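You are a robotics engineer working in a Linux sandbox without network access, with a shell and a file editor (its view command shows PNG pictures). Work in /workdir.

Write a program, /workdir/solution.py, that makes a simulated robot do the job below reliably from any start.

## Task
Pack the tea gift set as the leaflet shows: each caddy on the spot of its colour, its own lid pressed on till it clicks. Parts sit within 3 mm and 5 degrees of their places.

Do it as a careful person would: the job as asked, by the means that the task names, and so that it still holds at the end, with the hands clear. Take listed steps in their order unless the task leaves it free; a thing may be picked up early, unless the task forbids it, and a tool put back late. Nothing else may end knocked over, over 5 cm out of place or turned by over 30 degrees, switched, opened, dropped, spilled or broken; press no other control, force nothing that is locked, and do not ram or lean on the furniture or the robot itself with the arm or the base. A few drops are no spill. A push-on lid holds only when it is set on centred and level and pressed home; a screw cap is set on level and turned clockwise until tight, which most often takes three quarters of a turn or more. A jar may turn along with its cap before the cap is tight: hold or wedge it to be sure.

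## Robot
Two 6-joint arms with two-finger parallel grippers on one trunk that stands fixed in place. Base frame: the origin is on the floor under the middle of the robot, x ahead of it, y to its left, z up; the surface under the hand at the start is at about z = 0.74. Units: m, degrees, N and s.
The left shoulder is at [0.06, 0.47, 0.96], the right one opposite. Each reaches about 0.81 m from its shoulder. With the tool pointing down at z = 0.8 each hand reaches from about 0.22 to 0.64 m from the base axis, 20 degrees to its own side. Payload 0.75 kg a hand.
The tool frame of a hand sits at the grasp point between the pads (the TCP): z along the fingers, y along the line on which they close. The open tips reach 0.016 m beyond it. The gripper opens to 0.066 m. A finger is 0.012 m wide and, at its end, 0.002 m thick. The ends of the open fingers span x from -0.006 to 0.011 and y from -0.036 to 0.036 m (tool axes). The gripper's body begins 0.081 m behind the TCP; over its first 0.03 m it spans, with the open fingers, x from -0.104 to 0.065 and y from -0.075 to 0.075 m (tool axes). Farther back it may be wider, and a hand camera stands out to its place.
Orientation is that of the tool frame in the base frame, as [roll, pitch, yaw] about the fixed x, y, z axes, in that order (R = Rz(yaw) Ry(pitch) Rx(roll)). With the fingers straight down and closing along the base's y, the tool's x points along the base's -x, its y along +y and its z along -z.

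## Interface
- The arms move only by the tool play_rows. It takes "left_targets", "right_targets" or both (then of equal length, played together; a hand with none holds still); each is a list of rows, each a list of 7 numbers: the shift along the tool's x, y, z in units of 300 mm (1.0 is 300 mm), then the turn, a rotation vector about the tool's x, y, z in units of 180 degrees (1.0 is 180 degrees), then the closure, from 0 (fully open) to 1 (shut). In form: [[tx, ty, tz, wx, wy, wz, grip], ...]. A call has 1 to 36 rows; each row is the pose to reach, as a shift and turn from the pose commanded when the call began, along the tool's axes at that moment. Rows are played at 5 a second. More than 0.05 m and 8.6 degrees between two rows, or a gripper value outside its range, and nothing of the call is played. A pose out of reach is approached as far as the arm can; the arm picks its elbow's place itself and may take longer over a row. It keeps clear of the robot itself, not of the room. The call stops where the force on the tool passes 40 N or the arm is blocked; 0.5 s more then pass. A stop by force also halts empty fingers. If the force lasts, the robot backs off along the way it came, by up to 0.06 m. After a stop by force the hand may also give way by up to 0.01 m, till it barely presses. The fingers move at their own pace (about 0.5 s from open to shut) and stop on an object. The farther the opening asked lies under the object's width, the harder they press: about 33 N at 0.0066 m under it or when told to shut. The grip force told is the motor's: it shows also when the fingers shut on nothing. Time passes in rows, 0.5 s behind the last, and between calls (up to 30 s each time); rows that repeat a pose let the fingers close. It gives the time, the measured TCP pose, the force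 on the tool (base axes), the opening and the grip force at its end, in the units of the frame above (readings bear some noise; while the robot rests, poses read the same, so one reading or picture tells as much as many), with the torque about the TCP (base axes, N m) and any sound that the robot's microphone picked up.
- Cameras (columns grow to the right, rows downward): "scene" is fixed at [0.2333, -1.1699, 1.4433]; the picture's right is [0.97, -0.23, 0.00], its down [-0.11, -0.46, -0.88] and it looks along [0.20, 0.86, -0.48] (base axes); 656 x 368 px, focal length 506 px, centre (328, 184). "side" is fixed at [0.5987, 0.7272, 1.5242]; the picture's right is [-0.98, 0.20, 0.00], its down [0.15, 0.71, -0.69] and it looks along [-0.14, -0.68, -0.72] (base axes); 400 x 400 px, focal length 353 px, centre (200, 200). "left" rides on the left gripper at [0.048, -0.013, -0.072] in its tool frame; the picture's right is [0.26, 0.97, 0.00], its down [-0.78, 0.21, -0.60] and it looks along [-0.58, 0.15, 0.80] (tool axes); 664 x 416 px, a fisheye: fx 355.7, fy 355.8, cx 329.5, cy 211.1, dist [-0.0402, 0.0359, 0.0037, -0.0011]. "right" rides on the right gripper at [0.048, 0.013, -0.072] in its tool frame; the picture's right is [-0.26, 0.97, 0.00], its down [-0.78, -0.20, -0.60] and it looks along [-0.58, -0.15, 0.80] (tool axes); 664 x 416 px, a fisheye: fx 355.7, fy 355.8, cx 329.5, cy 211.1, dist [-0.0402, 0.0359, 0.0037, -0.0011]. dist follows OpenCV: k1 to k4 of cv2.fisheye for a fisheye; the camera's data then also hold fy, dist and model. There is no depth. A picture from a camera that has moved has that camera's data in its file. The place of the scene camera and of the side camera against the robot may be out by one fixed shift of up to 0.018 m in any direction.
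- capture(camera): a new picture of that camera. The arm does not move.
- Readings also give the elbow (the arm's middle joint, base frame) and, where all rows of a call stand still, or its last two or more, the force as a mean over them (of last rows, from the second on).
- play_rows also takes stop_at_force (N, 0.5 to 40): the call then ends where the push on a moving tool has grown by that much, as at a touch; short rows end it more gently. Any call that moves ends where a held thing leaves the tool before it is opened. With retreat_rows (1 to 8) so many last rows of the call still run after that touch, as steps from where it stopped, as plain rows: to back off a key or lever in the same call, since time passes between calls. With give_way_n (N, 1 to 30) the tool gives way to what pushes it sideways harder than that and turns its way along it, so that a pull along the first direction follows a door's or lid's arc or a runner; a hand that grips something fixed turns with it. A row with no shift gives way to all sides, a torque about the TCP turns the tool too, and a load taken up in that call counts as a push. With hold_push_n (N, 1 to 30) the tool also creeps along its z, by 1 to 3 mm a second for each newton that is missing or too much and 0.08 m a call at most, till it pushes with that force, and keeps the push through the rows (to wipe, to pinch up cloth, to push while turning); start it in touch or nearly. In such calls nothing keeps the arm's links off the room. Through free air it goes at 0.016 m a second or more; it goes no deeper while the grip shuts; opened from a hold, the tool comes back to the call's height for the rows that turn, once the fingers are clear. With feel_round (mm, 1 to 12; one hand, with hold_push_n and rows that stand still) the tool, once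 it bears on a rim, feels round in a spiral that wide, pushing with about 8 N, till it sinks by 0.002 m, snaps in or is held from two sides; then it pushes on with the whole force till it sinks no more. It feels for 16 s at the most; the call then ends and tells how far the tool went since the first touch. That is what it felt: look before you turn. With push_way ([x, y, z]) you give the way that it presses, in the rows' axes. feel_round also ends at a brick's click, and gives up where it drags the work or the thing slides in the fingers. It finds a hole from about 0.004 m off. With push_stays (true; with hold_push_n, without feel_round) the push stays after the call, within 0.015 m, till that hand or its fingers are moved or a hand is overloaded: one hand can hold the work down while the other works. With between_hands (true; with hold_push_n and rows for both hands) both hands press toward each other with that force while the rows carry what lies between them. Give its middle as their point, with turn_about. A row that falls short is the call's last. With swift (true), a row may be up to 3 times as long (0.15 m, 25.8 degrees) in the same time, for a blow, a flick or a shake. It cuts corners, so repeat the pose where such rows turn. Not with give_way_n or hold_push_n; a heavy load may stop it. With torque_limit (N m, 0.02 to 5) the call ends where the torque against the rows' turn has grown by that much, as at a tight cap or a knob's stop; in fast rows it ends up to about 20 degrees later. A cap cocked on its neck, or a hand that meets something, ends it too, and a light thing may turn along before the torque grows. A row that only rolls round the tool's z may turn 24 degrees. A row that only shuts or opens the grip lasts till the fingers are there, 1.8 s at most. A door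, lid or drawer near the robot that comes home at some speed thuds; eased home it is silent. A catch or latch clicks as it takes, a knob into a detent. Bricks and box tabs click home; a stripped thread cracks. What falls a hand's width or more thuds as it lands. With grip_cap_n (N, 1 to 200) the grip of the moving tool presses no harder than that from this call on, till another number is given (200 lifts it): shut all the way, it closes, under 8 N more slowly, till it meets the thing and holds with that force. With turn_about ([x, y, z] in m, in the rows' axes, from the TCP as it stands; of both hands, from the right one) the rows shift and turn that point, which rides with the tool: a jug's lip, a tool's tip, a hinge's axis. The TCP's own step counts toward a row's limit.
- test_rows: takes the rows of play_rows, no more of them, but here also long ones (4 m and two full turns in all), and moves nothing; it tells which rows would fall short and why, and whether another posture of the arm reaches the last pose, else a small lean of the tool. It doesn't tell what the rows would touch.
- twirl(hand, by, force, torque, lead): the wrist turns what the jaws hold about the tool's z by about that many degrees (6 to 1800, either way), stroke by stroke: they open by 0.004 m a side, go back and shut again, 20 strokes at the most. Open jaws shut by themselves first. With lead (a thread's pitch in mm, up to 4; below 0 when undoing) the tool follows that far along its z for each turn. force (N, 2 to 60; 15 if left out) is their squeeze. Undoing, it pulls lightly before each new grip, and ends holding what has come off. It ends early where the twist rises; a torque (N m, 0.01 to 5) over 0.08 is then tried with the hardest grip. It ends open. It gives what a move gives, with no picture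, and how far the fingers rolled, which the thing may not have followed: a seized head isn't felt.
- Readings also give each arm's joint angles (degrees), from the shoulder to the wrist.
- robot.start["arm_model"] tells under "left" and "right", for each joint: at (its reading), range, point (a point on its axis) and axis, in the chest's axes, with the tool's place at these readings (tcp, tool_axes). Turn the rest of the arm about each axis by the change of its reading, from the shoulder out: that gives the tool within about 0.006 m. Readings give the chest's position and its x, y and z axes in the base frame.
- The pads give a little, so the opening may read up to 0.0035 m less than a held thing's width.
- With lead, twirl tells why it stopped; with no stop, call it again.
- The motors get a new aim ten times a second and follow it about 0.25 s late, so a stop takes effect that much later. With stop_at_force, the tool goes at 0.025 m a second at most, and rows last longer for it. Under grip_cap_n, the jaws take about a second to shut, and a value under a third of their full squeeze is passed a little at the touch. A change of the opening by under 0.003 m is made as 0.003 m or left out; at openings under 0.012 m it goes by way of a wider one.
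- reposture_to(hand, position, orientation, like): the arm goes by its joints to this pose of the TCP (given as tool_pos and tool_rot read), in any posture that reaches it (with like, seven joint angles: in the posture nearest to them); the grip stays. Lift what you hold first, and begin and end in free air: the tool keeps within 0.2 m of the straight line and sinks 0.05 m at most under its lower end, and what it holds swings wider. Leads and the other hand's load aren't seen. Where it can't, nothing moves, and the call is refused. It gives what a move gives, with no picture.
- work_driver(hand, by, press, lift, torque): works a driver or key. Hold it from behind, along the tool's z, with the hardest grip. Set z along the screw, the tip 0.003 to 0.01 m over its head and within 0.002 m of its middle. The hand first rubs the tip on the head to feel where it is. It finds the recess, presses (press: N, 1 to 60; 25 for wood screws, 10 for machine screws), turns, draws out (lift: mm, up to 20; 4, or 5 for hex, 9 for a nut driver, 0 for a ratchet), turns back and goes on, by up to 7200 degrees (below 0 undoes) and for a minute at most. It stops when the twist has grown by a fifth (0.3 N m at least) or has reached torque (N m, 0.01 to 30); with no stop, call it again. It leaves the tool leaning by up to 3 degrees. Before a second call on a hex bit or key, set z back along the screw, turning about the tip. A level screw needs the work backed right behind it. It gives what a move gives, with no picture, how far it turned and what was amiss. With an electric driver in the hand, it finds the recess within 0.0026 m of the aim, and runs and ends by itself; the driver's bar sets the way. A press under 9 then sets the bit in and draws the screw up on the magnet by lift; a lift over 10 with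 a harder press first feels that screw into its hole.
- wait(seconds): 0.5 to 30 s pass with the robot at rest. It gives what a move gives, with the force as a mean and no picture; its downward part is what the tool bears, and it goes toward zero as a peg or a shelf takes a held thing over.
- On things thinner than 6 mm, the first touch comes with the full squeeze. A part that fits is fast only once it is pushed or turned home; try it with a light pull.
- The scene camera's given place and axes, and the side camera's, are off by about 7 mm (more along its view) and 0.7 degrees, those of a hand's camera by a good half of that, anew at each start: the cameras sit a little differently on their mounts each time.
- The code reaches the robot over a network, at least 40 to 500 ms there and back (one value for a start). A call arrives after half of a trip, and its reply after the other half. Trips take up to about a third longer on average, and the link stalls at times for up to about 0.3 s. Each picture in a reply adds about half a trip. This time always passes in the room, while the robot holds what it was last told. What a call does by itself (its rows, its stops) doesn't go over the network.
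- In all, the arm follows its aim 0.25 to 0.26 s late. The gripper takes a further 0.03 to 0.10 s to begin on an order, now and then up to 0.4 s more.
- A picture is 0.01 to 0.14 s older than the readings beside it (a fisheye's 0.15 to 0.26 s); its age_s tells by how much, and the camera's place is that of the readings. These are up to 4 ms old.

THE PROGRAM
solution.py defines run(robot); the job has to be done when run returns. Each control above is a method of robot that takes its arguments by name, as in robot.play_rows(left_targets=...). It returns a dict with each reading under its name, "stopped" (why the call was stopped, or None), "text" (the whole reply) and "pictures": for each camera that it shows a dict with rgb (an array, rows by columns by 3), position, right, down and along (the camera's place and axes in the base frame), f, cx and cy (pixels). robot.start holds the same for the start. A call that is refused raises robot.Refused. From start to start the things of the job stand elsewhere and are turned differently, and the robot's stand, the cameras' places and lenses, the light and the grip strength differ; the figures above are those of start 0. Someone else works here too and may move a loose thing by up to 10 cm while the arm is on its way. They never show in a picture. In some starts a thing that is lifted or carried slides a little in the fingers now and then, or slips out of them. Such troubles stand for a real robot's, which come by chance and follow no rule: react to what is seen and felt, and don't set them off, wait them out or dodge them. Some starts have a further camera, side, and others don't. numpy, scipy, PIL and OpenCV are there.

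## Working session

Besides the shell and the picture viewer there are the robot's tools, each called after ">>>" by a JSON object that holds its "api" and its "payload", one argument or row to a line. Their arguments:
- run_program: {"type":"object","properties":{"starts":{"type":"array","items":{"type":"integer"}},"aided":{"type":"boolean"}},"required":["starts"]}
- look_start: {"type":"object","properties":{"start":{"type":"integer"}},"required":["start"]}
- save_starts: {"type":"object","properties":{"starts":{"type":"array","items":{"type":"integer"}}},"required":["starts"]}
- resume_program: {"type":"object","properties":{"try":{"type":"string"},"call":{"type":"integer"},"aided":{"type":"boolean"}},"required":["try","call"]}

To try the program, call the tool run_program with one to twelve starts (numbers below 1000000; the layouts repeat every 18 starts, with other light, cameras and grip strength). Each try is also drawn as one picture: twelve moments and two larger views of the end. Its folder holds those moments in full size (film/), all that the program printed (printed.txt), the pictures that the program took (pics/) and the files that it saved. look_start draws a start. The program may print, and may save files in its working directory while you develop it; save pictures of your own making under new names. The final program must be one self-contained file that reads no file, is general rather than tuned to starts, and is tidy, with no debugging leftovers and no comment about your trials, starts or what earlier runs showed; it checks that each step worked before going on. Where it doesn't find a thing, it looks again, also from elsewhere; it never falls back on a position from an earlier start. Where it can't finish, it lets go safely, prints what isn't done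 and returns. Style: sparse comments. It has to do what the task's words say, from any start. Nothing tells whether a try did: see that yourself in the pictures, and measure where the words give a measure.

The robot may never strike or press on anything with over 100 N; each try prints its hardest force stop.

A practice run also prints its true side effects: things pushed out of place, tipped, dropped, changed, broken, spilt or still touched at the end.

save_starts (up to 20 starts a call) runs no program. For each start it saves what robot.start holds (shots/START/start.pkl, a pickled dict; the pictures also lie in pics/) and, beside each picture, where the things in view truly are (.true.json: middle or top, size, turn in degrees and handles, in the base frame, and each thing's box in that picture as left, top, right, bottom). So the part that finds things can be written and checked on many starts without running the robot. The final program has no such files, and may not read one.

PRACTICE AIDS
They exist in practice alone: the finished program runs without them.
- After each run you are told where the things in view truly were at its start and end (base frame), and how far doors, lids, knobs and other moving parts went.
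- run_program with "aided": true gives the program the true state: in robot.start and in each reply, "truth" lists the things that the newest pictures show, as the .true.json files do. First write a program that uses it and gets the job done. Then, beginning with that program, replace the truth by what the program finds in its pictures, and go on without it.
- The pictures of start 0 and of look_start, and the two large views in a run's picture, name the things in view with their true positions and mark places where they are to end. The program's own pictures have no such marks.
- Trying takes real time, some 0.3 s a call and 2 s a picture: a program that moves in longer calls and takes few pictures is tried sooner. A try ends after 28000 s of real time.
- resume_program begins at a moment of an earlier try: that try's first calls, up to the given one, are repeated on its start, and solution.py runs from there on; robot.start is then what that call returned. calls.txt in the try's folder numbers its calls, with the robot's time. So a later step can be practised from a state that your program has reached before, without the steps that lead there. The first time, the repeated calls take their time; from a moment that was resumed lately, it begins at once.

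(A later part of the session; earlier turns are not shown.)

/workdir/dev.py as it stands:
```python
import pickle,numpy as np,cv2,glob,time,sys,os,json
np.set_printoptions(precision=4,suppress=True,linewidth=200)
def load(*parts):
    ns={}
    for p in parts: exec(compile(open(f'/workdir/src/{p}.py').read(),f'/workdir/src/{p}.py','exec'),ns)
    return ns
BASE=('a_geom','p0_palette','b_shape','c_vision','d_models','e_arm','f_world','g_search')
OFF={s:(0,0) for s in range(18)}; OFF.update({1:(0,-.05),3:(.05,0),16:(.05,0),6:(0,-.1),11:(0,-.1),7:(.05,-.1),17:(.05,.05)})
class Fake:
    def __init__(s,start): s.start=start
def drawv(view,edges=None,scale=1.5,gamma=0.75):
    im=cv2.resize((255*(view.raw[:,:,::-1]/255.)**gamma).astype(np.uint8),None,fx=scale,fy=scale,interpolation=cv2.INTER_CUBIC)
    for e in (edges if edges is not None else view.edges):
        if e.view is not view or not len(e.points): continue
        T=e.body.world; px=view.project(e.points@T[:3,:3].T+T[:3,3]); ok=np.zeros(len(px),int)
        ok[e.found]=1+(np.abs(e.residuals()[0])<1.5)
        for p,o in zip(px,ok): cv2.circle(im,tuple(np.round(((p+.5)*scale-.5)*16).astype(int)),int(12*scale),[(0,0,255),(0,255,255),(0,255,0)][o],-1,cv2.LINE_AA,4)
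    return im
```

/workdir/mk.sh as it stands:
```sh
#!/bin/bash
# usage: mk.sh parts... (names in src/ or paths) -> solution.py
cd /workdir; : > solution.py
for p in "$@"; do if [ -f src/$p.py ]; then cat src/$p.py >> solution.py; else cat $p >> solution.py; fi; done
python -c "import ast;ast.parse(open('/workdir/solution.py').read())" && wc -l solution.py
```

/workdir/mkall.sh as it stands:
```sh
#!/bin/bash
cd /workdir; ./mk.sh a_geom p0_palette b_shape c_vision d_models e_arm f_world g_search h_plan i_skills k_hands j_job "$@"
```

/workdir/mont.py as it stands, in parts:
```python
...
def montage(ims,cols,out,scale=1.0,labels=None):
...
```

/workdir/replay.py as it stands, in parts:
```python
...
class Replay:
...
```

View /workdir/runs/019_start28/film.png

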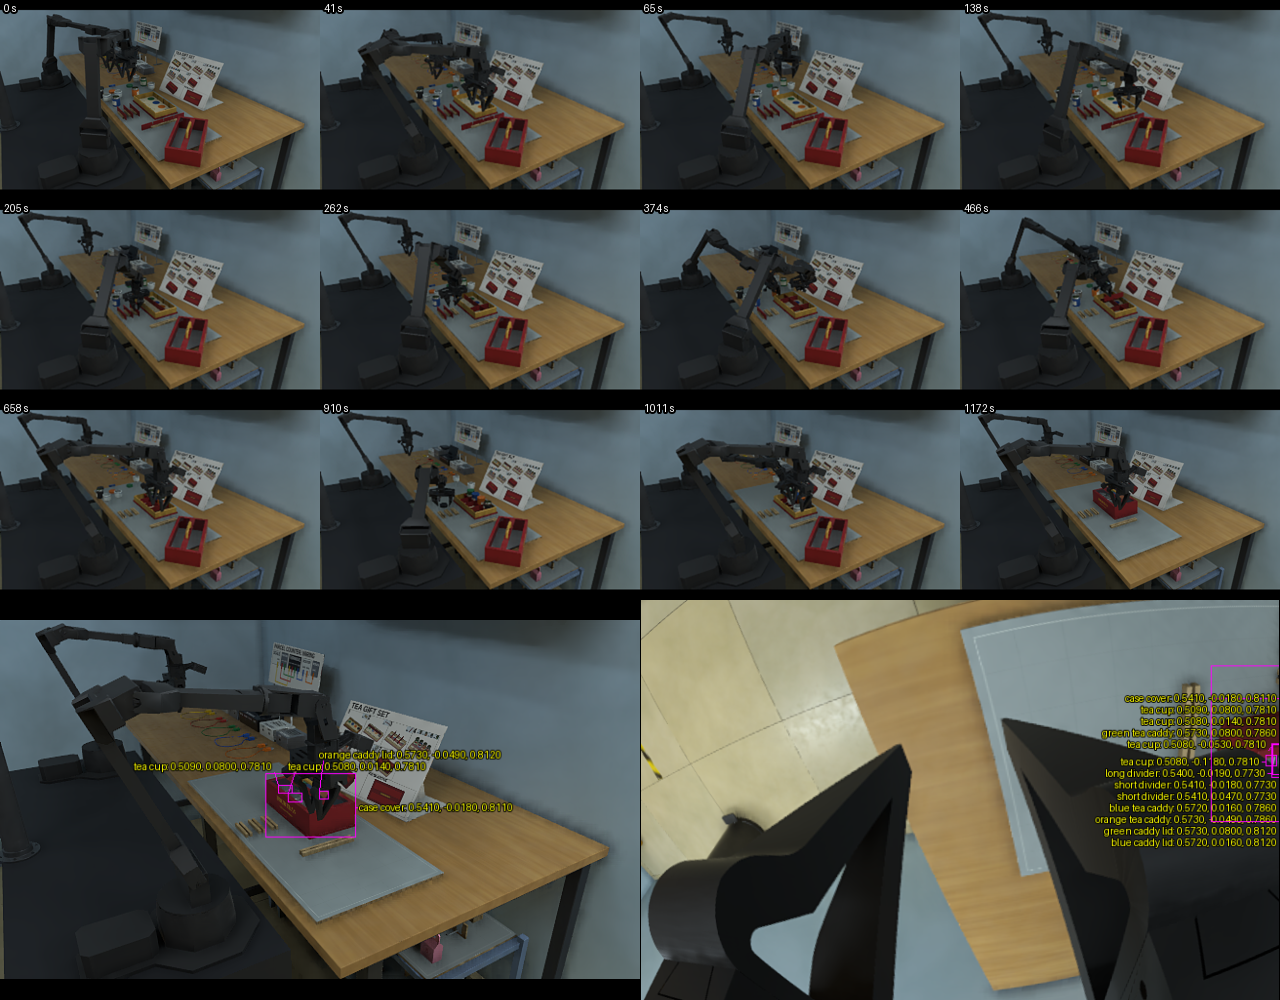

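```bash
cd /workdir; sed -n '/PICK green lid/,/PICK cup/p' runs/019_start36/dev.txt | cut -c1-170
```

```text
[276 594s] PICK green lid left lean 20 x -0 cost 0.2 final at [598. 333. 756.] q [-14.  42.  86.  -2.  31.   3.]
[279 605s]  watch 64/64 moved [-0.3 -0.1  0.  -0.  -0.   0. ] est-true [-0.1  0.5 -0.3] tilt 0.0/0
[281 606s]  watch 61/62 moved [-0.2  0.  -0.   0.  -0.   0. ] est-true [-0.3  0.5 -0.3] tilt 0.0/0
[282 608s]   settle 1 [ 1.2 -0.6] [ 0.1  0.1 -0.3]
[283 610s]   jaws 40 -> 47.3 32.3 [ 0.6 -0.3  0.2 -0.1 -0.2 -0. ]
[285 612s]  hold 45/45 moved [-1.  -0.  -0.1 -0.1 -0.7  0. ] w 47.3 est-true [-0.3  0.8 -0.2] tilt 0.6/0
[287 616s]  hold 39/44 moved [ 0.1  0.  -0.1  0.   0.4 -0. ] w 47.3 est-true [ 0.   0.8 -0.9] tilt 0.5/1
[294 626s]   settle 7 [1.  0.2] [ 0.3 -0.1 -0.2]
[295 626s]  hold 41/41 moved [ 0.1  0.  -0.2  0.   0.2 -0. ] w 47.3 est-true [ 0.3  0.9 -0.5] tilt 0.4/0
[300 633s]   settle 5 [0.7 0.1] [-0.1 -0.3 -0.4]
[301 633s]  hold 40/43 moved [-0.1 -0.   0.1  0.  -0.1 -0. ] w 47.3 est-true [ 0.2  0.5 -0.8] tilt 0.2/0
[302 636s] TEXT heard: snap
[302 636s]   press 12 [-0.8  0.4 -1.1 -0.1  0.3  0.2] F [1.2, -0.71, 14.83] q [-38.  55.  48.   1.  56.  -6.]
[303 638s]   rest [0.  0.1 0.5 0.  0.  0. ]
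[304 639s]   jaws 65 -> 65.1 0.1 [-0.   0.2  0.4  0.   0.   0. ]
[306 641s]  released 46/49 off [-1.6  0.8  0.5 -0.7 -0.8  0. ] est-true [-1.   0.9  0.4] tilt 0.9/0
[306 641s] PICK blue lid left lean 28 x -2 cost 0.6 final at [326. 344. 756.] q [ -45.   19.  137.   52.   34. -135.]
[308 648s]  watch 58/58 moved [-0.3 -0.3  0.  -0.  -0.   0. ] est-true [-0.5  0.3  0. ] tilt 0.0/0
[310 650s]  watch 59/62 moved [-0.   0.  -0.1 -0.   0.  -0. ] est-true [-0.6  0.3 -0. ] tilt 0.0/0
[311 651s]   settle 1 [ 0.4 -0.6] [-0.1  0.2  0.1]
[312 653s]   jaws 40 -> 46.5 32.7 [-0.1  0.1 -0.1 -0.   0.  -0.1]
[314 655s]  hold 43/45 moved [-0.1 -0.   0.2 -0.  -0.2  0. ] w 46.5 est-true [-1.   0.1 -0.3] tilt 0.3/0
[316 663s]  hold 42/45 moved [ 0.1 -0.   0.1  0.   0.2 -0. ] w 46.5 est-true [ 0.1  0.5 -0.4] tilt 0.5/1
[317 666s]   settle 1 [ 0.6 -1.1] [0.4 0.2 0. ]
[318 666s]  hold 36/40 moved [ 0.1  0.  -0.1 -0.  -0.1  0. ] w 46.5 est-true [ 0.4  0.6 -0.8] tilt 0.4/1
[319 668s]   settle 1 [ 0.5 -1.3] [0.1 0.2 0. ]
[320 668s]  hold 40/42 moved [ 0.  0. -0.  0.  0. -0.] w 46.5 est-true [ 0.1  0.1 -0.2] tilt 0.4/1
[321 671s] TEXT heard: snap
[321 671s]   press 12 [-0.6  0.9 -0.9  0.3 -0.1  0.3] F [1.99, -1.86, 16.38] q [-41.  62.  37.  -4.  53.   7.]
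[322 673s]   rest [ 0.1 -0.2  0.5 -0.1 -0.1 -0. ]
[323 674s]   jaws 64 -> 64.8 0.0 [-0.1 -0.  -0.1 -0.  -0.  -0. ]
[325 676s]  released 33/38 off [-0.7  1.1  0.1 -0.4 -0.4  0. ] est-true [-0.2  0.8 -0.1] tilt 0.4/0
[325 676s] PICK orange lid left lean 41 x -5 cost 1.2 final at [357. 188. 756.] q [ -63.   39.  101.   43.   61. -135.]
[327 684s]  watch 58/58 moved [ 0.1  0.1 -0.  -0.   0.  -0. ] est-true [-0.4  0.4 -0.3] tilt 0.0/0
[329 686s]  watch 59/60 moved [ 0.1 -0.   0.   0.  -0.  -0. ] est-true [-0.3  0.4 -0.3] tilt 0.0/0
[330 688s]   settle 1 [ 0.8 -0.2] [-0.4  0.   0.1]
[331 690s]   jaws 40 -> 46.9 32.1 [ 0.   0.5 -0.5  0.1 -0.1 -0.1]
[333 691s]  hold 39/46 moved [-0.8 -0.  -0.8 -0.3 -0.1  0.3] w 46.9 est-true [-0.3  0.  -0.2] tilt 0.2/0
[333 691s] TROUBLE the orange lid can't be set down in this grip
[333 691s] TROUBLE the orange lid can't be set down in this grip
[333 691s] TROUBLE the orange lid can't be set down in this grip
[335 696s]  hold 43/47 moved [-0.1  0.1  0.2 -0.2 -0.   0.2] w 46.9 est-true [-0.8 -0.2  0.2] tilt 0.3/0
[336 698s]   settle 1 [ 1.7 -0.2] [-0. -0.  0.]
[337 698s]  hold 36/44 moved [-0.2  0.   0.4 -0.1 -0.1  0.1] w 46.9 est-true [-1.1  0.1  0.5] tilt 0.2/0
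[338 699s]   settle 1 [2.1 1.2] [-0.4 -0.3  0.1]
[339 701s]   jaws 65 -> 65.1 0.0 [-0.2  0.9 -1.7  0.3 -0.   0.1]
[341 703s]  released 47/53 off [ 1.7 -1.9 -0.1  0.1 -0.2  0. ] est-true [-0.7  0.1 -0.2] tilt 0.2/0
[341 703s] PICK black lid right lean 28 x -2 cost 0.3 final at [374. 112. 756.] q [ 59.  60.  51.  11.  45. -24.]
[344 717s]  watch 63/66 moved [-0.  -0.1  0.   0.  -0.   0. ] 
[346 719s]  watch 56/58 moved [-0.1 -0.   0.   0.   0.   0. ] 
[348 722s]   settle 2 [0.9 0. ] [ 0.2 -0.1 -0.1]
[349 724s]   jaws 40 -> 47.3 32.6 [-0.4  0.7  1.   0.2 -0.2  0. ]
[351 726s]  hold 42/45 moved [-0.9 -0.1 -0.6  0.2 -0.  -0.1] w 47.3 
[353 731s]  hold 39/46 moved [ 0.   0.   0.  -0.2 -0.1  0.1] w 47.3 
[359 739s]   settle 6 [0.3 0.7] [ 0.   0.2 -0. ]
[360 739s]  hold 42/45 moved [-0.  -0.   0.   0.   0.3 -0. ] w 47.3 
[361 742s] TEXT heard: snap
[361 742s]   press 12 [ 0.5 -0.3 -1.   0.3  0.2 -0.2] F [-0.06, -0.26, 15.45] q [34. 47. 67. -3. 41.  4.]
[362 743s]   rest [-0.4  0.4 -0.  -0.1  0.   0.3]
[363 745s]   jaws 65 -> 65.1 0.1 [-0.3  0.3  0.2  0.1  0.2 -0. ]
[365 747s]  released 44/46 off [-1.3 -0.2  0.3  0.1 -0.6  0. ] 
[365 747s] PICK orange lid right lean 35 x -3 cost 0.6 final at [339. 160. 756.] q [67. 62. 50. -8. 36. 10.]
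[367 753s]  watch 59/62 moved [-0.   0.2 -0.  -0.  -0.  -0. ] est-true [-0.6  0.3 -0.2] tilt 0.0/0
[369 755s]  watch 59/59 moved [ 0.1 -0.1 -0.   0.   0.  -0. ] est-true [-0.5  0.2 -0.2] tilt 0.0/0
[370 757s]   settle 1 [ 1.3 -0.2] [-0.2 -0.1  0.3]
[371 758s]   jaws 40 -> 46.9 32.2 [ 1.3  0.2  0.2  0.3  0.2 -0.1]
[373 760s]  hold 45/45 moved [-1.  -0.  -0.4  0.2 -0.1 -0.1] w 46.9 est-true [ 0.1  0.1 -0.2] tilt 0.7/1
[375 765s]  hold 41/46 moved [-0.1 -0.1  0.1  0.2 -0.  -0.1] w 46.9 est-true [ 0.6 -0.  -0.7] tilt 0.1/0
[377 768s]   settle 2 [0.7 0.5] [-0.  -0.1  0.3]
[378 768s]  hold 34/42 moved [-0.2 -0.   0.6 -0.  -0.8  0. ] w 46.9 est-true [ 0.9  0.6 -0.3] tilt 0.7/0
[379 772s] TEXT heard: snap
[379 772s]   press 12 [ 0.5 -0.  -1.2 -0.4 -0.5  0.6] F [-1.48, -0.78, 14.89] q [ 37.  52.  60.  10.  37. -18.]
[380 773s]   rest [ 0.9  1.5  1.2  0.4 -0.2 -0. ]
[381 775s]   jaws 65 -> 64.8 0.1 [-0.1 -0.  -0.   0.   0.1  0.1]
[383 777s]  released 25/33 off [ 1.1  1.3 -0.3  0.9 -0.2 -0. ] est-true [-0.1  0.  -0.2] tilt 0.9/0
[383 777s] PICK cup left lean 47 x -6 cost 1.1 final at [527. 198. 773.] q [ -46.   59.   56.   43.   83. -117.]
```

```bash
cd /workdir; awk '/PICK long/{p=1} /PICK green caddy/{exit} p' runs/019_start28/dev.txt | cut -c1-150
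```

```text
[48 104s] PICK long divider right lean 20 x -50 cost 0.8 final at [ 485. -217.  765.] q [ 39.  28. 111. -27.  28.  66.]
[50 138s]  watch 156/157 moved [-0.   0.1  0.  -0.   0.  -0.1] est-true [-0.1 -0.2 -0.3] tilt 0.1/0
[52 144s]  watch 135/151 moved [-0.  -0.   0.   0.1  0.  -0. ] est-true [-0.1 -0.2 -0.3] tilt 0.0/0
[54 146s]  watch 95/98 moved [ 0.  0. -0. -0.  0.  0.] est-true [-0.  -0.2 -0.3] tilt 0.0/0
[57 150s]   settle 3 [0.5 0.5] [-0.   0.4  0.1]
[58 152s]   jaws -5 -> 2.0 24.4 [ 0.3 -0.2  0.1 -0.  -0.1 -0.1]
[59 154s]  hold 95/98 moved [0. 0. 0. 0. 0. 0.] w 2.0 est-true [-0.3 -0.5 -0.3] tilt 0.4/1
[61 166s]  assist True [434.  76. 915.]
[62 166s]  hold 148/152 moved [ 0.2  0.2  1.  -0.1  0.1 -0.1] w 2.0 est-true [-0.8  0.7 -0.3] tilt 0.8/1
[63 168s]   settle 1 [ 0.5 -1. ] [-0.2  0.   0.1]
[64 168s]  hold 148/157 moved [-0.7  0.1 -1.  -0.1 -0.3 -0.1] w 2.0 est-true [ 0.  -0.4 -1. ] tilt 0.1/1
[66 172s]  hold 146/157 moved [-0.5  0.  -0.4 -0.1 -0.2  0. ] w 2.0 est-true [-0.6 -0.1 -0.1] tilt 0.5/1
[67 176s]   press 4 [-0.5 -0.3 -0.1 -0.7 -0.6  0.3] F [6.33, 5.19, 10.16] q [ 35.  61.  43.  16.  65. -56.]
[68 177s]   rest [ 0.1  0.3  1.2 -0.  -0.1  0.1]
[69 178s]   jaws 20 -> 20.1 0.0 [ 0.5 -0.9 -0.4 -0.2 -0.2  0.1]
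[72 180s]  released 147/156 off [-0.3  0.1  0.1 -0.   0.1  0.2] est-true [-0.2  0.1 -0. ] tilt 0.1/0
[72 180s] SITS long divider [0.2 0.1 0.2] est-true [-0.2  0.1 -0.1] tilt 0.1/0
[72 180s] PICK short divider right lean 10 x -24 cost 0.4 final at [410. -17. 765.] q [ 48.  46.  72.   8.  54. -42.]
[75 194s]  watch 87/87 moved [ 0.   0.1 -0.  -0.  -0.   0. ] est-true [-0.3 -0.1 -0.1] tilt 0.0/0
[77 200s]  watch 118/118 moved [-0.1 -0.   0.  -0.   0.1 -0. ] est-true [-0.4 -0.1 -0.1] tilt 0.1/0
[79 202s]  watch 121/121 moved [ 0.  0. -0. -0.  0.  0.] est-true [-0.3 -0.1 -0.1] tilt 0.1/0
[80 205s]   settle 1 [1.1 0.6] [-0.1  0.  -0. ]
[81 206s]   jaws -5 -> 2.0 24.8 [ 0.3  0.5  0.2  0.2 -0.   0. ]
[82 208s]  hold 121/121 moved [0. 0. 0. 0. 0. 0.] w 2.0 est-true [-0.6  0.1 -0.3] tilt 0.3/0
[84 220s]  assist True [554.  53. 894.]
[85 220s]  hold 85/90 moved [ 1.8 -0.   2.6  0.   4.8 -0. ] w 2.0 est-true [-0.1 -0.4 -0.7] tilt 4.7/4
[92 230s]   settle 7 [ 1.8 -0. ] [-0.3  0.1 -0.2]
[93 230s]  hold 95/98 moved [ 0.2 -0.  -0.3  0.  -0.4  0. ] w 2.0 est-true [ 0.1 -0.4  0. ] tilt 0.5/1
[95 234s]   settle 2 [0.3 0.6] [-0.  -0.4  0.1]
[96 234s]  hold 96/98 moved [ 0.3 -0.  -0.1  0.   0.   0. ] w 2.0 est-true [ 0.4 -0.1 -0.5] tilt 0.4/1
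[98 236s]  hold 84/95 moved [-0.1  0.1 -0.2 -0.1 -0.1  0. ] w 2.0 est-true [ 0.   0.2 -0.2] tilt 0.5/1
[99 240s]   press 4 [ 0.1 -0.5  0.3  0.1  0.3 -0.4] F [1.42, 1.2, 8.22] q [ 43.  53.  57. -11.  59.  53.]
[100 241s]   rest [-0.5 -0.2  1.6 -0.3  0.2  0.1]
[101 242s]   jaws 20 -> 20.1 0.0 [ 0.2  0.2  0.3  0.1 -0.1  0. ]
[104 245s]  released 40/72 off [-1.7 -0.7 -0.4 -0.   1.8 -0.3] est-true [-0.2  0.3 -0.5] tilt 1.8/0
[104 245s] SITS short divider [1.3 0.6 0.5] est-true [-0.2  0.4 -0.2] tilt 0.6/0
[104 245s] PICK short divider right lean 20 x -38 cost 0.7 final at [370. -17. 765.] q [ 48.  37.  92.  22.  37. -53.]
[107 256s]  watch 80/81 moved [-0.  -0.1 -0.   0.  -0.  -0. ] est-true [-0.3 -0.  -0. ] tilt 0.1/0
[109 262s]  watch 112/114 moved [-0. -0.  0.  0.  0.  0.] est-true [-0.4 -0.1 -0. ] tilt 0.0/0
[111 264s]  watch 121/124 moved [ 0.  -0.   0.  -0.   0.1  0.1] est-true [-0.3 -0.1 -0. ] tilt 0.1/0
[112 266s]   settle 1 [1.3 0.4] [ 0.  -0.1  0.2]
[113 268s]   jaws -5 -> 2.0 25.2 [-0.1  1.   0.2  0.2  0.1 -0.3]
[114 269s]  hold 121/124 moved [0. 0. 0. 0. 0. 0.] w 2.0 est-true [-0.2 -1.3 -0.5] tilt 0.6/1
[116 282s]  assist True [563.  96. 920.]
[117 282s]  hold 81/96 moved [ 1.   0.   2.1 -0.   0.8  0. ] w 2.0 est-true [0.7 0.5 0.6] tilt 0.7/1
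[124 292s]   settle 7 [2.8 1.3] [ 0.3 -0.2  0.5]
[125 292s]  hold 57/60 moved [-1.3 -0.1 -0.9  0.1 -0.8 -0. ] w 2.0 est-true [ 0.3  0.  -0.5] tilt 1.0/1
[130 300s]   settle 5 [0.7 0.3] [-0.1  0.2 -0.3]
[131 300s]  hold 60/64 moved [ 0.1  0.  -0.2  0.   0.3 -0. ] w 2.0 est-true [ 0.  -0.4 -0.7] tilt 0.5/0
[133 302s]  hold 51/52 moved [ 0.1  0.   0.2 -0.   0.  -0. ] w 2.0 est-true [ 0.2 -0.3 -0.8] tilt 0.2/0
[134 306s]   press 4 [ 1.   1.5  4.9  1.1 -0.1 -0.1] F [3.56, 3.3, 10.4] q [ 50.  60.  44. -17.  62.  61.]
[135 307s]   rest [-0.4 -0.3  0.1 -0.  -0.  -0.1]
[136 309s]   jaws 20 -> 20.1 0.1 [ 0.   0.1  0.3  0.1 -0.   0. ]
[139 311s]  released 27/94 off [ 0.7 -0.   0.3  1.7 -0.7 -0.8] est-true [-0.5 -1.5 -9.8] tilt 1.8/6
[139 311s] NOT SEATED short divider [0.7 1.1 2. ] est-true [-0.5 -1.5 -9.8] tilt 1.8/6
[139 311s] TROUBLE the short divider doesn't sit in its place
[139 311s] PICK short divider left lean 35 x -41 cost 1.1 final at [541. -17. 773.] q [-56.  65.  39.  33.  60. -72.]
[142 322s]  watch 57/77 moved [ 3.5 -2.3  6.5 -0.5 -4.1 -1. ] est-true [ 1.3 -3.6 -3.4] tilt 4.9/6
[144 331s]  watch 28/32 moved [-1.8  2.7  1.4 -0.4 -0.5  1.2] est-true [-0.6 -0.7 -2. ] tilt 5.3/6
[146 334s]  watch 32/34 moved [-0.   0.3  0.1 -0.  -0.1  0.2] est-true [-0.7 -0.4 -1.9] tilt 5.4/6
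[150 340s]   settle 4 [0.8 0.1] [-0.2  0.   0.2]
[151 342s]   jaws -5 -> 2.0 24.7 [0.1 0.1 0.4 0.  0.  0. ]
[152 344s]  hold 32/34 moved [0. 0. 0. 0. 0. 0.] w 2.0 est-true [-1.  -0.6 -2.1] tilt 5.7/7
[154 353s]  assist True [542. -74. 889.]
[155 353s]  hold 85/87 moved [-0.7  0.1 -0.2 -0.1 -0.6 -0. ] w 2.0 est-true [-0.7 -1.3  0. ] tilt 0.7/1
[161 362s]   settle 6 [0.2 1. ] [ 0.3 -0.3 -0.1]
[162 362s]  hold 93/97 moved [-1.1  0.1 -0.9 -0.1 -0.2 -0. ] w 2.0 est-true [-0.9 -1.   0.2] tilt 0.6/1
[164 365s]  hold 86/89 moved [-0.2  0.1 -0.1 -0.  -0.  -0. ] w 2.0 est-true [-0.6 -0.7  0.8] tilt 0.9/1
[165 369s]   press 4 [-0.7 -0.   0.5 -0.5  0.3  0.6] F [1.06, -1.23, 10.05] q [-52.  50.  68.  36.  45. -79.]
[166 370s]   rest [ 0.2  0.1  0.4  0.1  0.  -0.1]
[167 372s]   jaws 20 -> 20.1 0.2 [-0.1 -0.2  0.5 -0.  -0.   0.1]
[170 374s]  released 76/85 off [-0.7 -0.2  0.6  0.3 -0.3 -0.3] est-true [-0.8 -1.3  0.4] tilt 0.4/0
[170 374s] SITS short divider [0.8 0.3 0.2] est-true [-0.8 -1.1  0.1] tilt 0.1/0
[170 374s] PICK short divider right lean 20 x -38 cost 0.8 final at [331. -18. 765.] q [ 52.  33.  99.  22.  33. -51.]
[173 388s]  watch 74/77 moved [ 0.1 -0.1  0.  -0.   0.   0.1] est-true [-0.3 -0.5 -0.5] tilt 0.1/0
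[175 393s]  watch 116/119 moved [-0.1 -0.   0.  -0.   0.   0. ] est-true [-0.5 -0.5 -0.5] tilt 0.1/0
[177 395s]  watch 120/122 moved [-0.1  0.   0.  -0.   0.1  0. ] est-true [-0.5 -0.5 -0.5] tilt 0.1/0
[179 399s]   settle 2 [0.6 1. ] [-0.  -0.3  0.1]
[180 400s]   jaws -5 -> 2.0 25.0 [-0.3 -0.1 -0.1  0.   0.  -0. ]
[181 402s]  hold 120/122 moved [0. 0. 0. 0. 0. 0.] w 2.0 est-true [-0.4 -0.  -0.2] tilt 0.3/0
[183 415s]  assist True [558. 107. 882.]
[184 415s]  hold 35/38 moved [ 0.4  0.   0.2  0.   0.2 -0. ] w 2.0 est-true [-0.1 -0.6 -0.4] tilt 0.3/0
[186 419s]   settle 2 [ 0.8 -0.8] [ 0.  -0.   0.1]
[187 419s]  hold 86/96 moved [-0.  -0.  -0.6  0.  -0.1 -0. ] w 2.0 est-true [-0.4 -0.3 -0.4] tilt 0.1/0
[189 422s]  hold 60/60 moved [-0.2  0.  -0.5 -0.  -0.1 -0. ] w 2.0 est-true [-0.7 -0.7  1.1] tilt 0.2/1
[190 426s]   press 4 [ 0.  -0.2  0.2  0.3  0.4 -0.2] F [1.77, 1.72, 9.24] q [ 50.  61.  42. -17.  64.  61.]
[191 427s]   rest [ 0.2  0.4  0.2 -0.  -0.1 -0. ]
[192 429s]   jaws 20 -> 20.1 0.2 [ 0.1  0.1  0.3  0.1 -0.   0. ]
[195 431s]  released 15/46 off [-0.1 -0.  -0.7 -0.1  1.4 -0.3] est-true [ 0.3 -1.  -0.9] tilt 1.4/0
[195 431s] NOT SEATED short divider [0.3 0.9 1.4] est-true [ 0.3 -1.  -0.9] tilt 1.4/0
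[195 431s] TROUBLE the short divider doesn't sit in its place
[195 431s] PICK short divider right lean 28 x -28 cost 0.9 final at [541. -17. 772.] q [ 51.  60.  46. -25.  58.  66.]
[198 445s]  watch 67/81 moved [-0.1  0.3  0.2 -0.1 -0.4  0.6] est-true [ 0.1 -0.7 -0.6] tilt 1.0/0
[200 452s]  watch 36/41 moved [ 0.  -0.3  0.1 -0.1 -0.1 -0.4] est-true [ 0.1 -0.9 -0.5] tilt 0.9/0
[202 454s]  watch 31/40 moved [-0.1 -0.2  0.  -0.  -0.  -0.2] est-true [-0.1 -1.1 -0.5] tilt 0.9/0
[203 456s]   settle 1 [0.5 0.1] [ 0.   0.1 -0.2]
[204 458s]   jaws -5 -> 2.0 24.6 [ 0.9  0.5  0.1  0.2 -0.2  0.1]
[205 460s]  hold 31/40 moved [0. 0. 0. 0. 0. 0.] w 2.0 est-true [-1.  -1.2 -1.3] tilt 0.9/0
[207 466s]  assist True [495. 129. 897.]
[208 466s]  hold 49/52 moved [-1.7  0.  -1.7 -0.  -0.8 -0.1] w 2.0 est-true [-0.6 -1.  -0.3] tilt 0.5/1
[210 470s]   settle 2 [0.8 0.1] [ 0.  -0.1  0.1]
[211 470s]  hold 63/71 moved [ 0.7  0.   1.3 -0.   0.1  0. ] w 2.0 est-true [-0.6 -0.6 -0.5] tilt 0.0/0
[213 473s]  hold 50/51 moved [ 0.   0.   0.4 -0.  -0.4  0. ] w 2.0 est-true [-1.  -1.2 -0.3] tilt 0.5/1
[214 476s]   press 4 [-0.4 -0.1  0.1  0.5  0.5 -0.5] F [2.49, 1.74, 4.4] q [ 51.  60.  47. -24.  58.  67.]
[215 477s]   rest [ 0.4  0.3  2.6 -0.  -0.1 -0. ]
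[216 479s]   jaws 20 -> 20.1 0.1 [0.2 0.1 0.3 0.  0.  0. ]
[219 481s]  released 18/42 off [-0.1  0.1 -1.   0.2 -2.3 -0. ] est-true [-1.8 -0.9 -1.1] tilt 2.3/0
[219 481s] SITS short divider [1.  0.3 0.8] est-true [ 0.  -0.9 -0.5] tilt 0.6/0
```

```bash
cd /workdir; ls runs/019_start36/film | tail -8; python - <<'E'
import cv2,glob,numpy as np
ims=[]
for r in ('019_start28','019_start36','019_start33'):
    im=cv2.imread(f'runs/{r}/film.png')[600:1000,0:640]
    ims.append(cv2.resize(im[120:300,220:440],None,fx=2.5,fy=2.5,interpolation=cv2.INTER_CUBIC))
cv2.imwrite('v/r.png',(255*(np.hstack(ims)/255.)**.7).astype(np.uint8))
E
```

```text
04_179s.png
05_252s.png
06_322s.png
07_454s.png
08_565s.png
09_784s.png
10_921s.png
11_1034s.png
```

View /workdir/v/r.png

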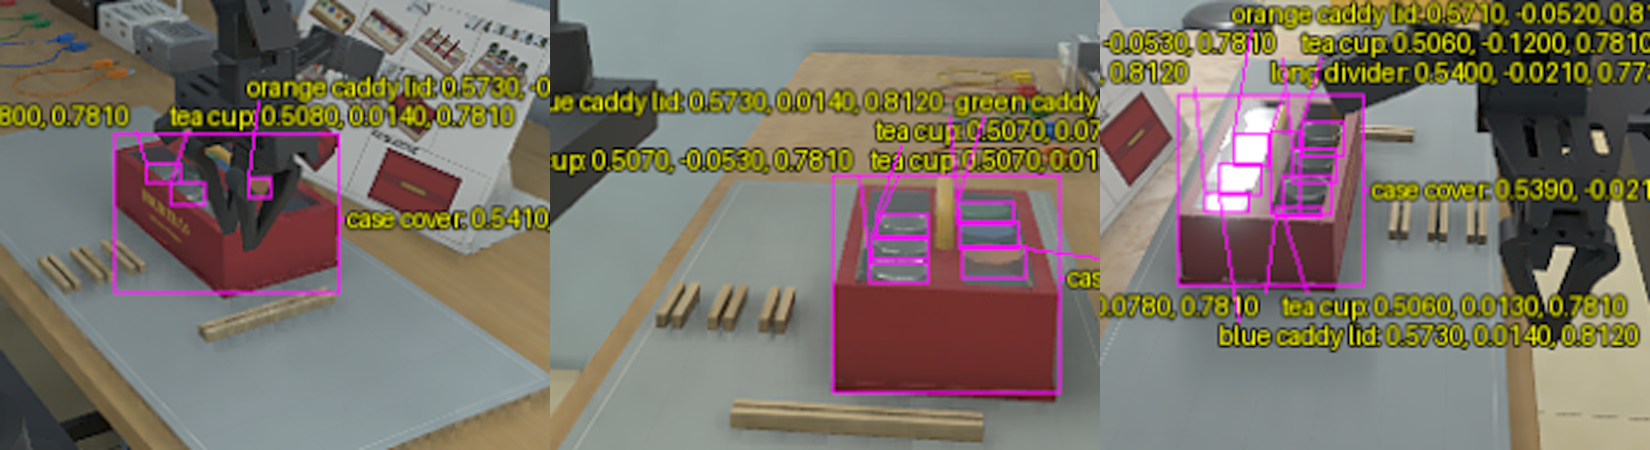

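```bash
cd /workdir; for s in 36 28; do sed -n '/PICK cover/,$p' runs/019_start$s/dev.txt | cut -c1-170; done; ls runs/019_start36/pics | tail -8;  ls runs/019_start28/pics | tail -8
```

```text
[493 974s] PICK cover right lean 31 x -2 cost 0.7 final at [ 493. -408.  802.] q [ 18.  15. 118. -45.  34.  48.]
[496 984s]  watch 190/195 moved [ 0.1  0.1  0.1 -0.  -0.  -0. ] est-true [-0.1 -0.3 -1.1] tilt 0.1/0
[498 986s]  watch 143/154 moved [ 0.1  0.3 -0.   0.  -0.  -0. ] est-true [ 0.   0.  -1.1] tilt 0.1/0
[499 988s]   settle 1 [ 0.8 -0.2] [-0.2  0.1 -0.1]
[500 989s]   jaws 4 -> 11.5 27.1 [ 2.  -0.9  0.1  0.1 -0.4  0.1]
[502 991s]  hold 113/123 moved [-0.2 -1.   0.9  0.6  0.1 -0.1] w 11.5 est-true [-0.9 -0.2 -0.6] tilt 0.5/0
[504 1003s]  assist True [470.  84. 961.]
[506 1003s]  hold 220/258 moved [-0.3  0.1  0.2 -0.   0.   0.1] w 11.5 est-true [ 0.3  0.3 -1.3] tilt 0.6/1
[510 1010s]   settle 4 [0.4 0.4] [ 0.  -0.1  0. ]
[512 1010s]  hold 245/283 moved [ 0.1  0.   0.   0.   0.1 -0. ] w 11.5 est-true [ 0.1 -0.  -1.4] tilt 0.1/0
[515 1013s]  hold 250/280 moved [-0.1 -0.3  0.2  0.2 -0.1 -0.1] w 11.5 est-true [-0.3  0.5 -1.2] tilt 0.2/0
[516 1017s]   press 4 [-1.1 -0.9 -0.5 -0.3  0.1  0.2] F [0.93, 0.32, 9.98] q [ 39.  52.  50.  17.  54. -65.]
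[517 1018s]   rest [-0.1  0.1  0.1 -0.   0.1 -0.1]
[518 1020s]   jaws 30 -> 29.7 0.1 [-0.2  0.5  0.5  0.2  0.1 -0.1]
[521 1022s]  released 281/318 off [-1.3 -1.  -0.2  0.   0.2  0.1] est-true [-0.1 -0.  -1.1] tilt 0.2/0
[521 1022s] SITS cover [1.5 0.1 0.1] est-true [-0.1 -0.  -1.1] tilt 0.1/0
[521 1022s] FINISH unfilled [] failures 2
[544 1106s] PICK cover right lean 31 x -2 cost 0.8 final at [ 482. -440.  802.] q [ -1.   9. 127.  36.  16. -75.]
[547 1119s]  watch 175/178 moved [ 0.1 -0.2  0.  -0.  -0.  -0. ] est-true [ 0.5 -1.  -1. ] tilt 0.0/0
[549 1121s]  watch 140/142 moved [-0.1 -0.   0.  -0.  -0.   0.1] est-true [ 0.4 -1.1 -0.9] tilt 0.0/0
[551 1124s]   settle 2 [ 0.9 -0.9] [-0.1  0.2 -0.4]
[552 1126s]   jaws 4 -> 11.6 20.6 [ 0.  -0.1  0.2 -0.1 -0.1  0.2]
[554 1127s]  hold 95/101 moved [-0.2 -1.1  0.1  0.3 -0.2 -0.5] w 11.6 est-true [ 0.2 -1.1 -1.6] tilt 0.2/0
[556 1140s]  assist True [ 404.  126. 1009.]
[558 1140s]  hold 235/282 moved [ 0.4  0.1 -0.2 -0.1  0.  -0.1] w 11.6 est-true [-1.1 -0.8 -0.9] tilt 0.5/1
[561 1147s]   settle 3 [ 0.7 -0.1] [-0.2  0.1  0.1]
[563 1147s]  hold 268/301 moved [ 0.1 -0.1 -0.   0.  -0.  -0. ] w 11.6 est-true [-0.8 -0.9 -1.7] tilt 0.1/0
[566 1151s]  hold 279/297 moved [ 0.1 -0.1 -0.   0.1 -0.  -0. ] w 11.6 est-true [-0.9 -1.2 -0.9] tilt 0.3/0
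[567 1155s]   press 4 [ 0.8  0.6 -0.2 -0.2  0.   0.1] F [-0.06, -0.26, 11.32] q [ 39.  50.  53.  16.  49. -56.]
[568 1156s]   rest [-0.2  0.3  0.5 -0.   0.  -0. ]
[569 1158s]   jaws 30 -> 29.6 0.2 [ 0.9  0.8  1.9  0.2 -0.2  0. ]
[572 1160s]  released 315/331 off [ 0.6  0.6 -0.1  0.1 -0.   0. ] est-true [-0.4 -1.4 -1.1] tilt 0.0/0
[572 1160s] SITS cover [0.8 0.  0.1] est-true [-0.4 -1.4 -1. ] tilt 0.0/0
[572 1160s] FINISH unfilled [] failures 2
564_right.json
564_right.png
565_left.json
565_left.png
570_right.json
570_right.png
572_left.json
572_left.png
617_right.json
617_right.png
618_left.json
618_left.png
623_right.json
623_right.png
624_left.json
624_left.png
```

```bash
cd /workdir; python - <<'E'
from replay import *
ims=[];names=[]
for run,C in (('runs/019_start36',(496,506,521)),('runs/019_start28',(547,558,572))):
    R=Replay(run)
    for k in C:
        ims.append((255*(cv2.imread(next(f for (i,c),f in R.files.items() if i==k-1))/255.)**.7).astype(np.uint8)); names.append(run[-2:]+':'+str(k))
montage(ims,3,'v/r.png',0.85,names)
E
```

```text
(no output)
```

View /workdir/v/r.png

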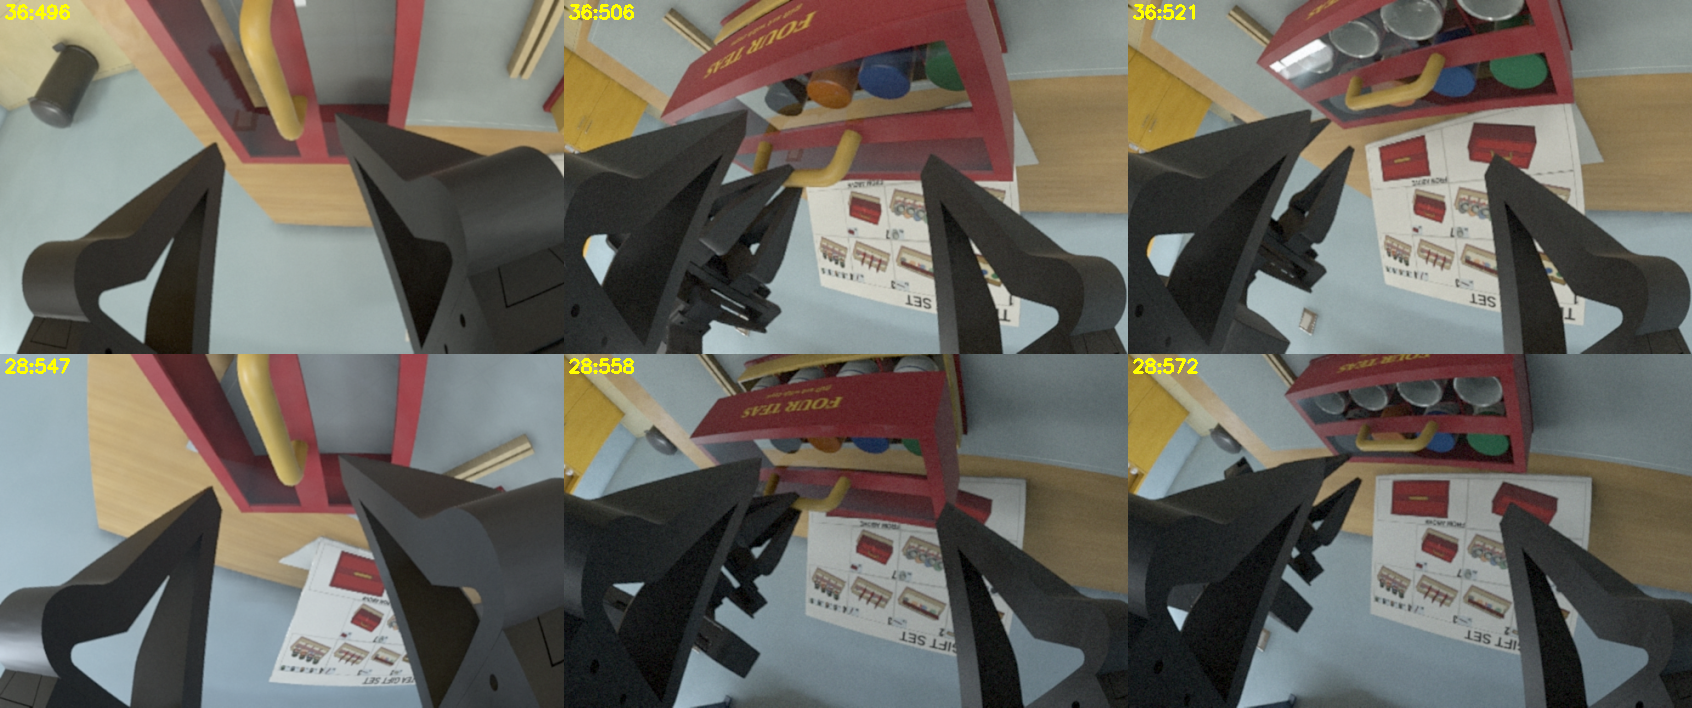

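```bash
cd /workdir; awk '/PICK long/{p=1} /PICK short/{exit} p' runs/019_start36/dev.txt | cut -c1-150; echo;  awk '/PICK long/{p=1} /SITS long/{print;exit} p' runs/019_start33/dev.txt | cut -c1-150
```

```text
[46 101s] PICK long divider right lean 28 x -35 cost 0.9 final at [ 490. -218.  765.] q [ 39.  30. 110. -45.  27.  76.]
[48 136s]  watch 153/154 moved [ 0.   0.2  0.1 -0.   0.   0. ] est-true [ 0.  -0.2 -0.4] tilt 0.1/0
[50 142s]  watch 138/138 moved [-0.  -0.1  0.   0.1 -0.  -0. ] est-true [-0.  -0.3 -0.3] tilt 0.1/0
[52 144s]  watch 88/89 moved [ 0.1 -0.   0.   0.  -0.  -0. ] est-true [ 0.1 -0.4 -0.3] tilt 0.1/0
[55 148s]   settle 3 [0.9 0.5] [-0.4  0.  -0.3]
[56 150s]   jaws -5 -> 1.8 32.7 [-0.1  0.2  0.  -0.1  0.1  0.2]
[57 151s]  hold 88/89 moved [0. 0. 0. 0. 0. 0.] w 1.8 est-true [-0.2 -0.3 -0.1] tilt 0.6/0
[59 164s]  assist True [433.  70. 913.]
[60 164s]  hold 154/159 moved [-0.2 -0.  -0.2  0.  -0.3  0. ] w 1.8 est-true [-1.2  0.1  0.3] tilt 0.2/0
[61 166s]   settle 1 [ 0.7 -0.2] [ 0.1 -0.  -0.1]
[62 166s]  hold 147/150 moved [-0.2 -0.  -0.5  0.   0.1  0. ] w 1.8 est-true [-0.4  0.   0.1] tilt 0.0/0
[64 170s]  hold 129/136 moved [ 2.8  0.   1.4 -0.   4.3 -0.1] w 1.8 est-true [-0.5 -0.2  0.3] tilt 4.0/4
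[64 170s] TROUBLE the long divider doesn't go in
[68 185s]  assist True [464.  82. 886.]
[69 185s]  hold 153/160 moved [-0.8  0.1 -1.3 -0.1  0.3 -0.1] w 1.8 est-true [-0.9  0.  -0.2] tilt 0.5/1
[75 193s]   settle 6 [0.4 0.3] [0.1 0.  0. ]
[76 193s]  hold 106/112 moved [ 0.8  0.1  0.8 -0.1  0.2 -0.1] w 1.8 est-true [-0.3  0.7  0.1] tilt 0.1/1
[78 196s]  hold 145/147 moved [ 0.3 -0.   0.7  0.   0.1  0. ] w 1.8 est-true [-0.7  0.9  0.2] tilt 0.3/1
[79 199s]   press 4 [-0.8 -0.3  0.1 -0.6 -0.2  0.3] F [-1.61, -0.15, 11.72] q [ 32.  61.  46.  31.  61. -73.]
[80 200s]   rest [-0.   0.1 -0.   0.   0.1 -0. ]
[81 202s]   jaws 20 -> 19.9 0.0 [-0.1 -0.6 -1.6 -0.1 -0.2  0.2]
[84 204s]  released 159/163 off [-0.4 -0.5 -0.   0.   0.1  0.3] est-true [-0.4  0.5 -0.2] tilt 0.1/0
[84 204s] SITS long divider [0.6 0.  0.3] est-true [-0.4  0.5 -0.2] tilt 0.0/0

[46 104s] PICK long divider right lean 20 x -33 cost 0.7 final at [ 477. -223.  765.] q [ 38.  29. 107. -23.  28.  59.]
[48 138s]  watch 153/156 moved [-0.1 -0.   0.  -0.   0.  -0. ] est-true [-0.2 -0.3  0.4] tilt 0.1/0
[50 144s]  watch 124/127 moved [ 0.   0.1 -0.   0.1  0.   0. ] est-true [-0.2 -0.2  0.4] tilt 0.1/0
[52 147s]  watch 68/69 moved [-0.1 -0.  -0.   0.  -0.  -0. ] est-true [-0.3 -0.2  0.4] tilt 0.1/0
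[53 149s]   settle 1 [0.9 1.4] [-0. -0.  0.]
[54 150s]   jaws -5 -> 1.7 32.8 [ 0.3  0.  -0.   0.   0.  -0. ]
[55 152s] STOP play_rows stopped in row 5 (right hand): the held thing left the tool; the commanded pose is now the measured one
[55 152s] TEXT stopped in row 5 (right hand): the held thing left the tool; the commanded pose is now the measured one
[55 152s] TROUBLE the lift was stopped
[56 154s]   jaws 16 -> 16.0 0.1 [-0.  -0.1 -0.   0.   0.   0. ]
[64 168s] FOUND [] missing ['long divider'] 2s
[81 206s] FOUND [('long div', 475, -223, 0)] missing [] 5s
[81 206s] PICK long divider right lean 20 x -33 cost 0.7 final at [ 475. -223.  765.] q [ 38.  29. 108. -23.  28.  59.]
[84 222s]  watch 151/152 moved [-0.   0.5  0.1 -0.   0.   0. ] est-true [ 0.1 -0.4 -0.1] tilt 0.0/0
[86 229s]  watch 90/92 moved [ 0.  -0.2  0.1  0.  -0.  -0.1] est-true [ 0.2 -0.7 -0. ] tilt 0.0/0
[88 232s]  watch 67/69 moved [ 0.  -0.1 -0.  -0.   0.  -0. ] est-true [ 0.2 -0.8 -0. ] tilt 0.0/0
[89 234s]   settle 1 [0.4 0.2] [ 0. -0.  0.]
[90 235s]   jaws -5 -> 1.7 33.0 [ 0.5 -0.3  0.  -0.  -0.  -0.1]
[91 237s]  hold 67/69 moved [0. 0. 0. 0. 0. 0.] w 1.7 est-true [-0.7 -0.5  0.3] tilt 0.3/0
[93 250s]  assist True [423.  59. 905.]
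[94 250s]  hold 160/166 moved [ 0.6  0.1  1.2 -0.1  0.1 -0. ] w 1.7 est-true [-1.   0.1  0.2] tilt 0.6/0
[101 260s]   settle 7 [1.6 3.4] [ 0.2 -0.1  0.1]
[102 260s]  hold 145/158 moved [-0.5  0.  -0.9  0.  -0.  -0. ] w 1.7 est-true [ 0.  -0.1  0.2] tilt 0.3/0
[109 271s]   settle 7 [1.6 3. ] [ 0.2 -0.4 -0. ]
[110 271s]  hold 156/164 moved [-0.2  0.   0.2  0.   0.4 -0. ] w 1.7 est-true [-0.6  0.7 -0.3] tilt 0.5/0
[117 281s]   settle 7 [2.8 0.6] [-0.2  0.3  0.4]
[118 281s]  hold 99/106 moved [-0.4  0.  -0.3  0.  -0.  -0. ] w 1.7 est-true [-0.5  1.  -0.1] tilt 0.3/1
[120 284s]  hold 150/162 moved [ 0.7  0.1  0.1 -0.1  0.7  0. ] w 1.7 est-true [-0.4  1.   0.1] tilt 0.3/0
[120 284s] TROUBLE the long divider doesn't go in
[124 301s]  assist True [430.  48. 882.]
[125 301s]  hold 178/184 moved [-0.1  0.   0.1  0.   0.   0. ] w 1.7 est-true [ 0.  -0.1  0. ] tilt 0.2/0
[127 305s]   settle 2 [ 0.6 -1.4] [-0.3 -0.  -0.1]
[128 305s]  hold 178/184 moved [ 0.1  0.   0.2 -0.  -0.   0. ] w 1.7 est-true [0.2 0.7 0.2] tilt 0.2/0
[130 308s]  hold 166/173 moved [ 0.4  0.   0.1 -0.   0.6 -0. ] w 1.7 est-true [0.2 0.7 0.1] tilt 0.8/1
[131 311s]   press 4 [-0.9 -0.8 -0.3 -0.5 -0.   0.2] F [-2.34, -0.36, 12.29] q [ 35.  62.  41.  21.  64. -60.]
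[132 313s]   rest [ 0.2  0.2  0.3  0.1 -0.2 -0.1]
[133 314s]   jaws 20 -> 19.7 0.0 [-0.8 -0.   0.2  0.   0.2  0.1]
[136 316s]  released 180/186 off [-0.3 -0.6  0.3 -0.1  0.2 -0. ] est-true [-0.2  0.4  0.1] tilt 0.2/0
[136 316s] SITS long divider [0.6 0.3 0.1] est-true [-0.2  0.4 -0. ] tilt 0.1/0
```

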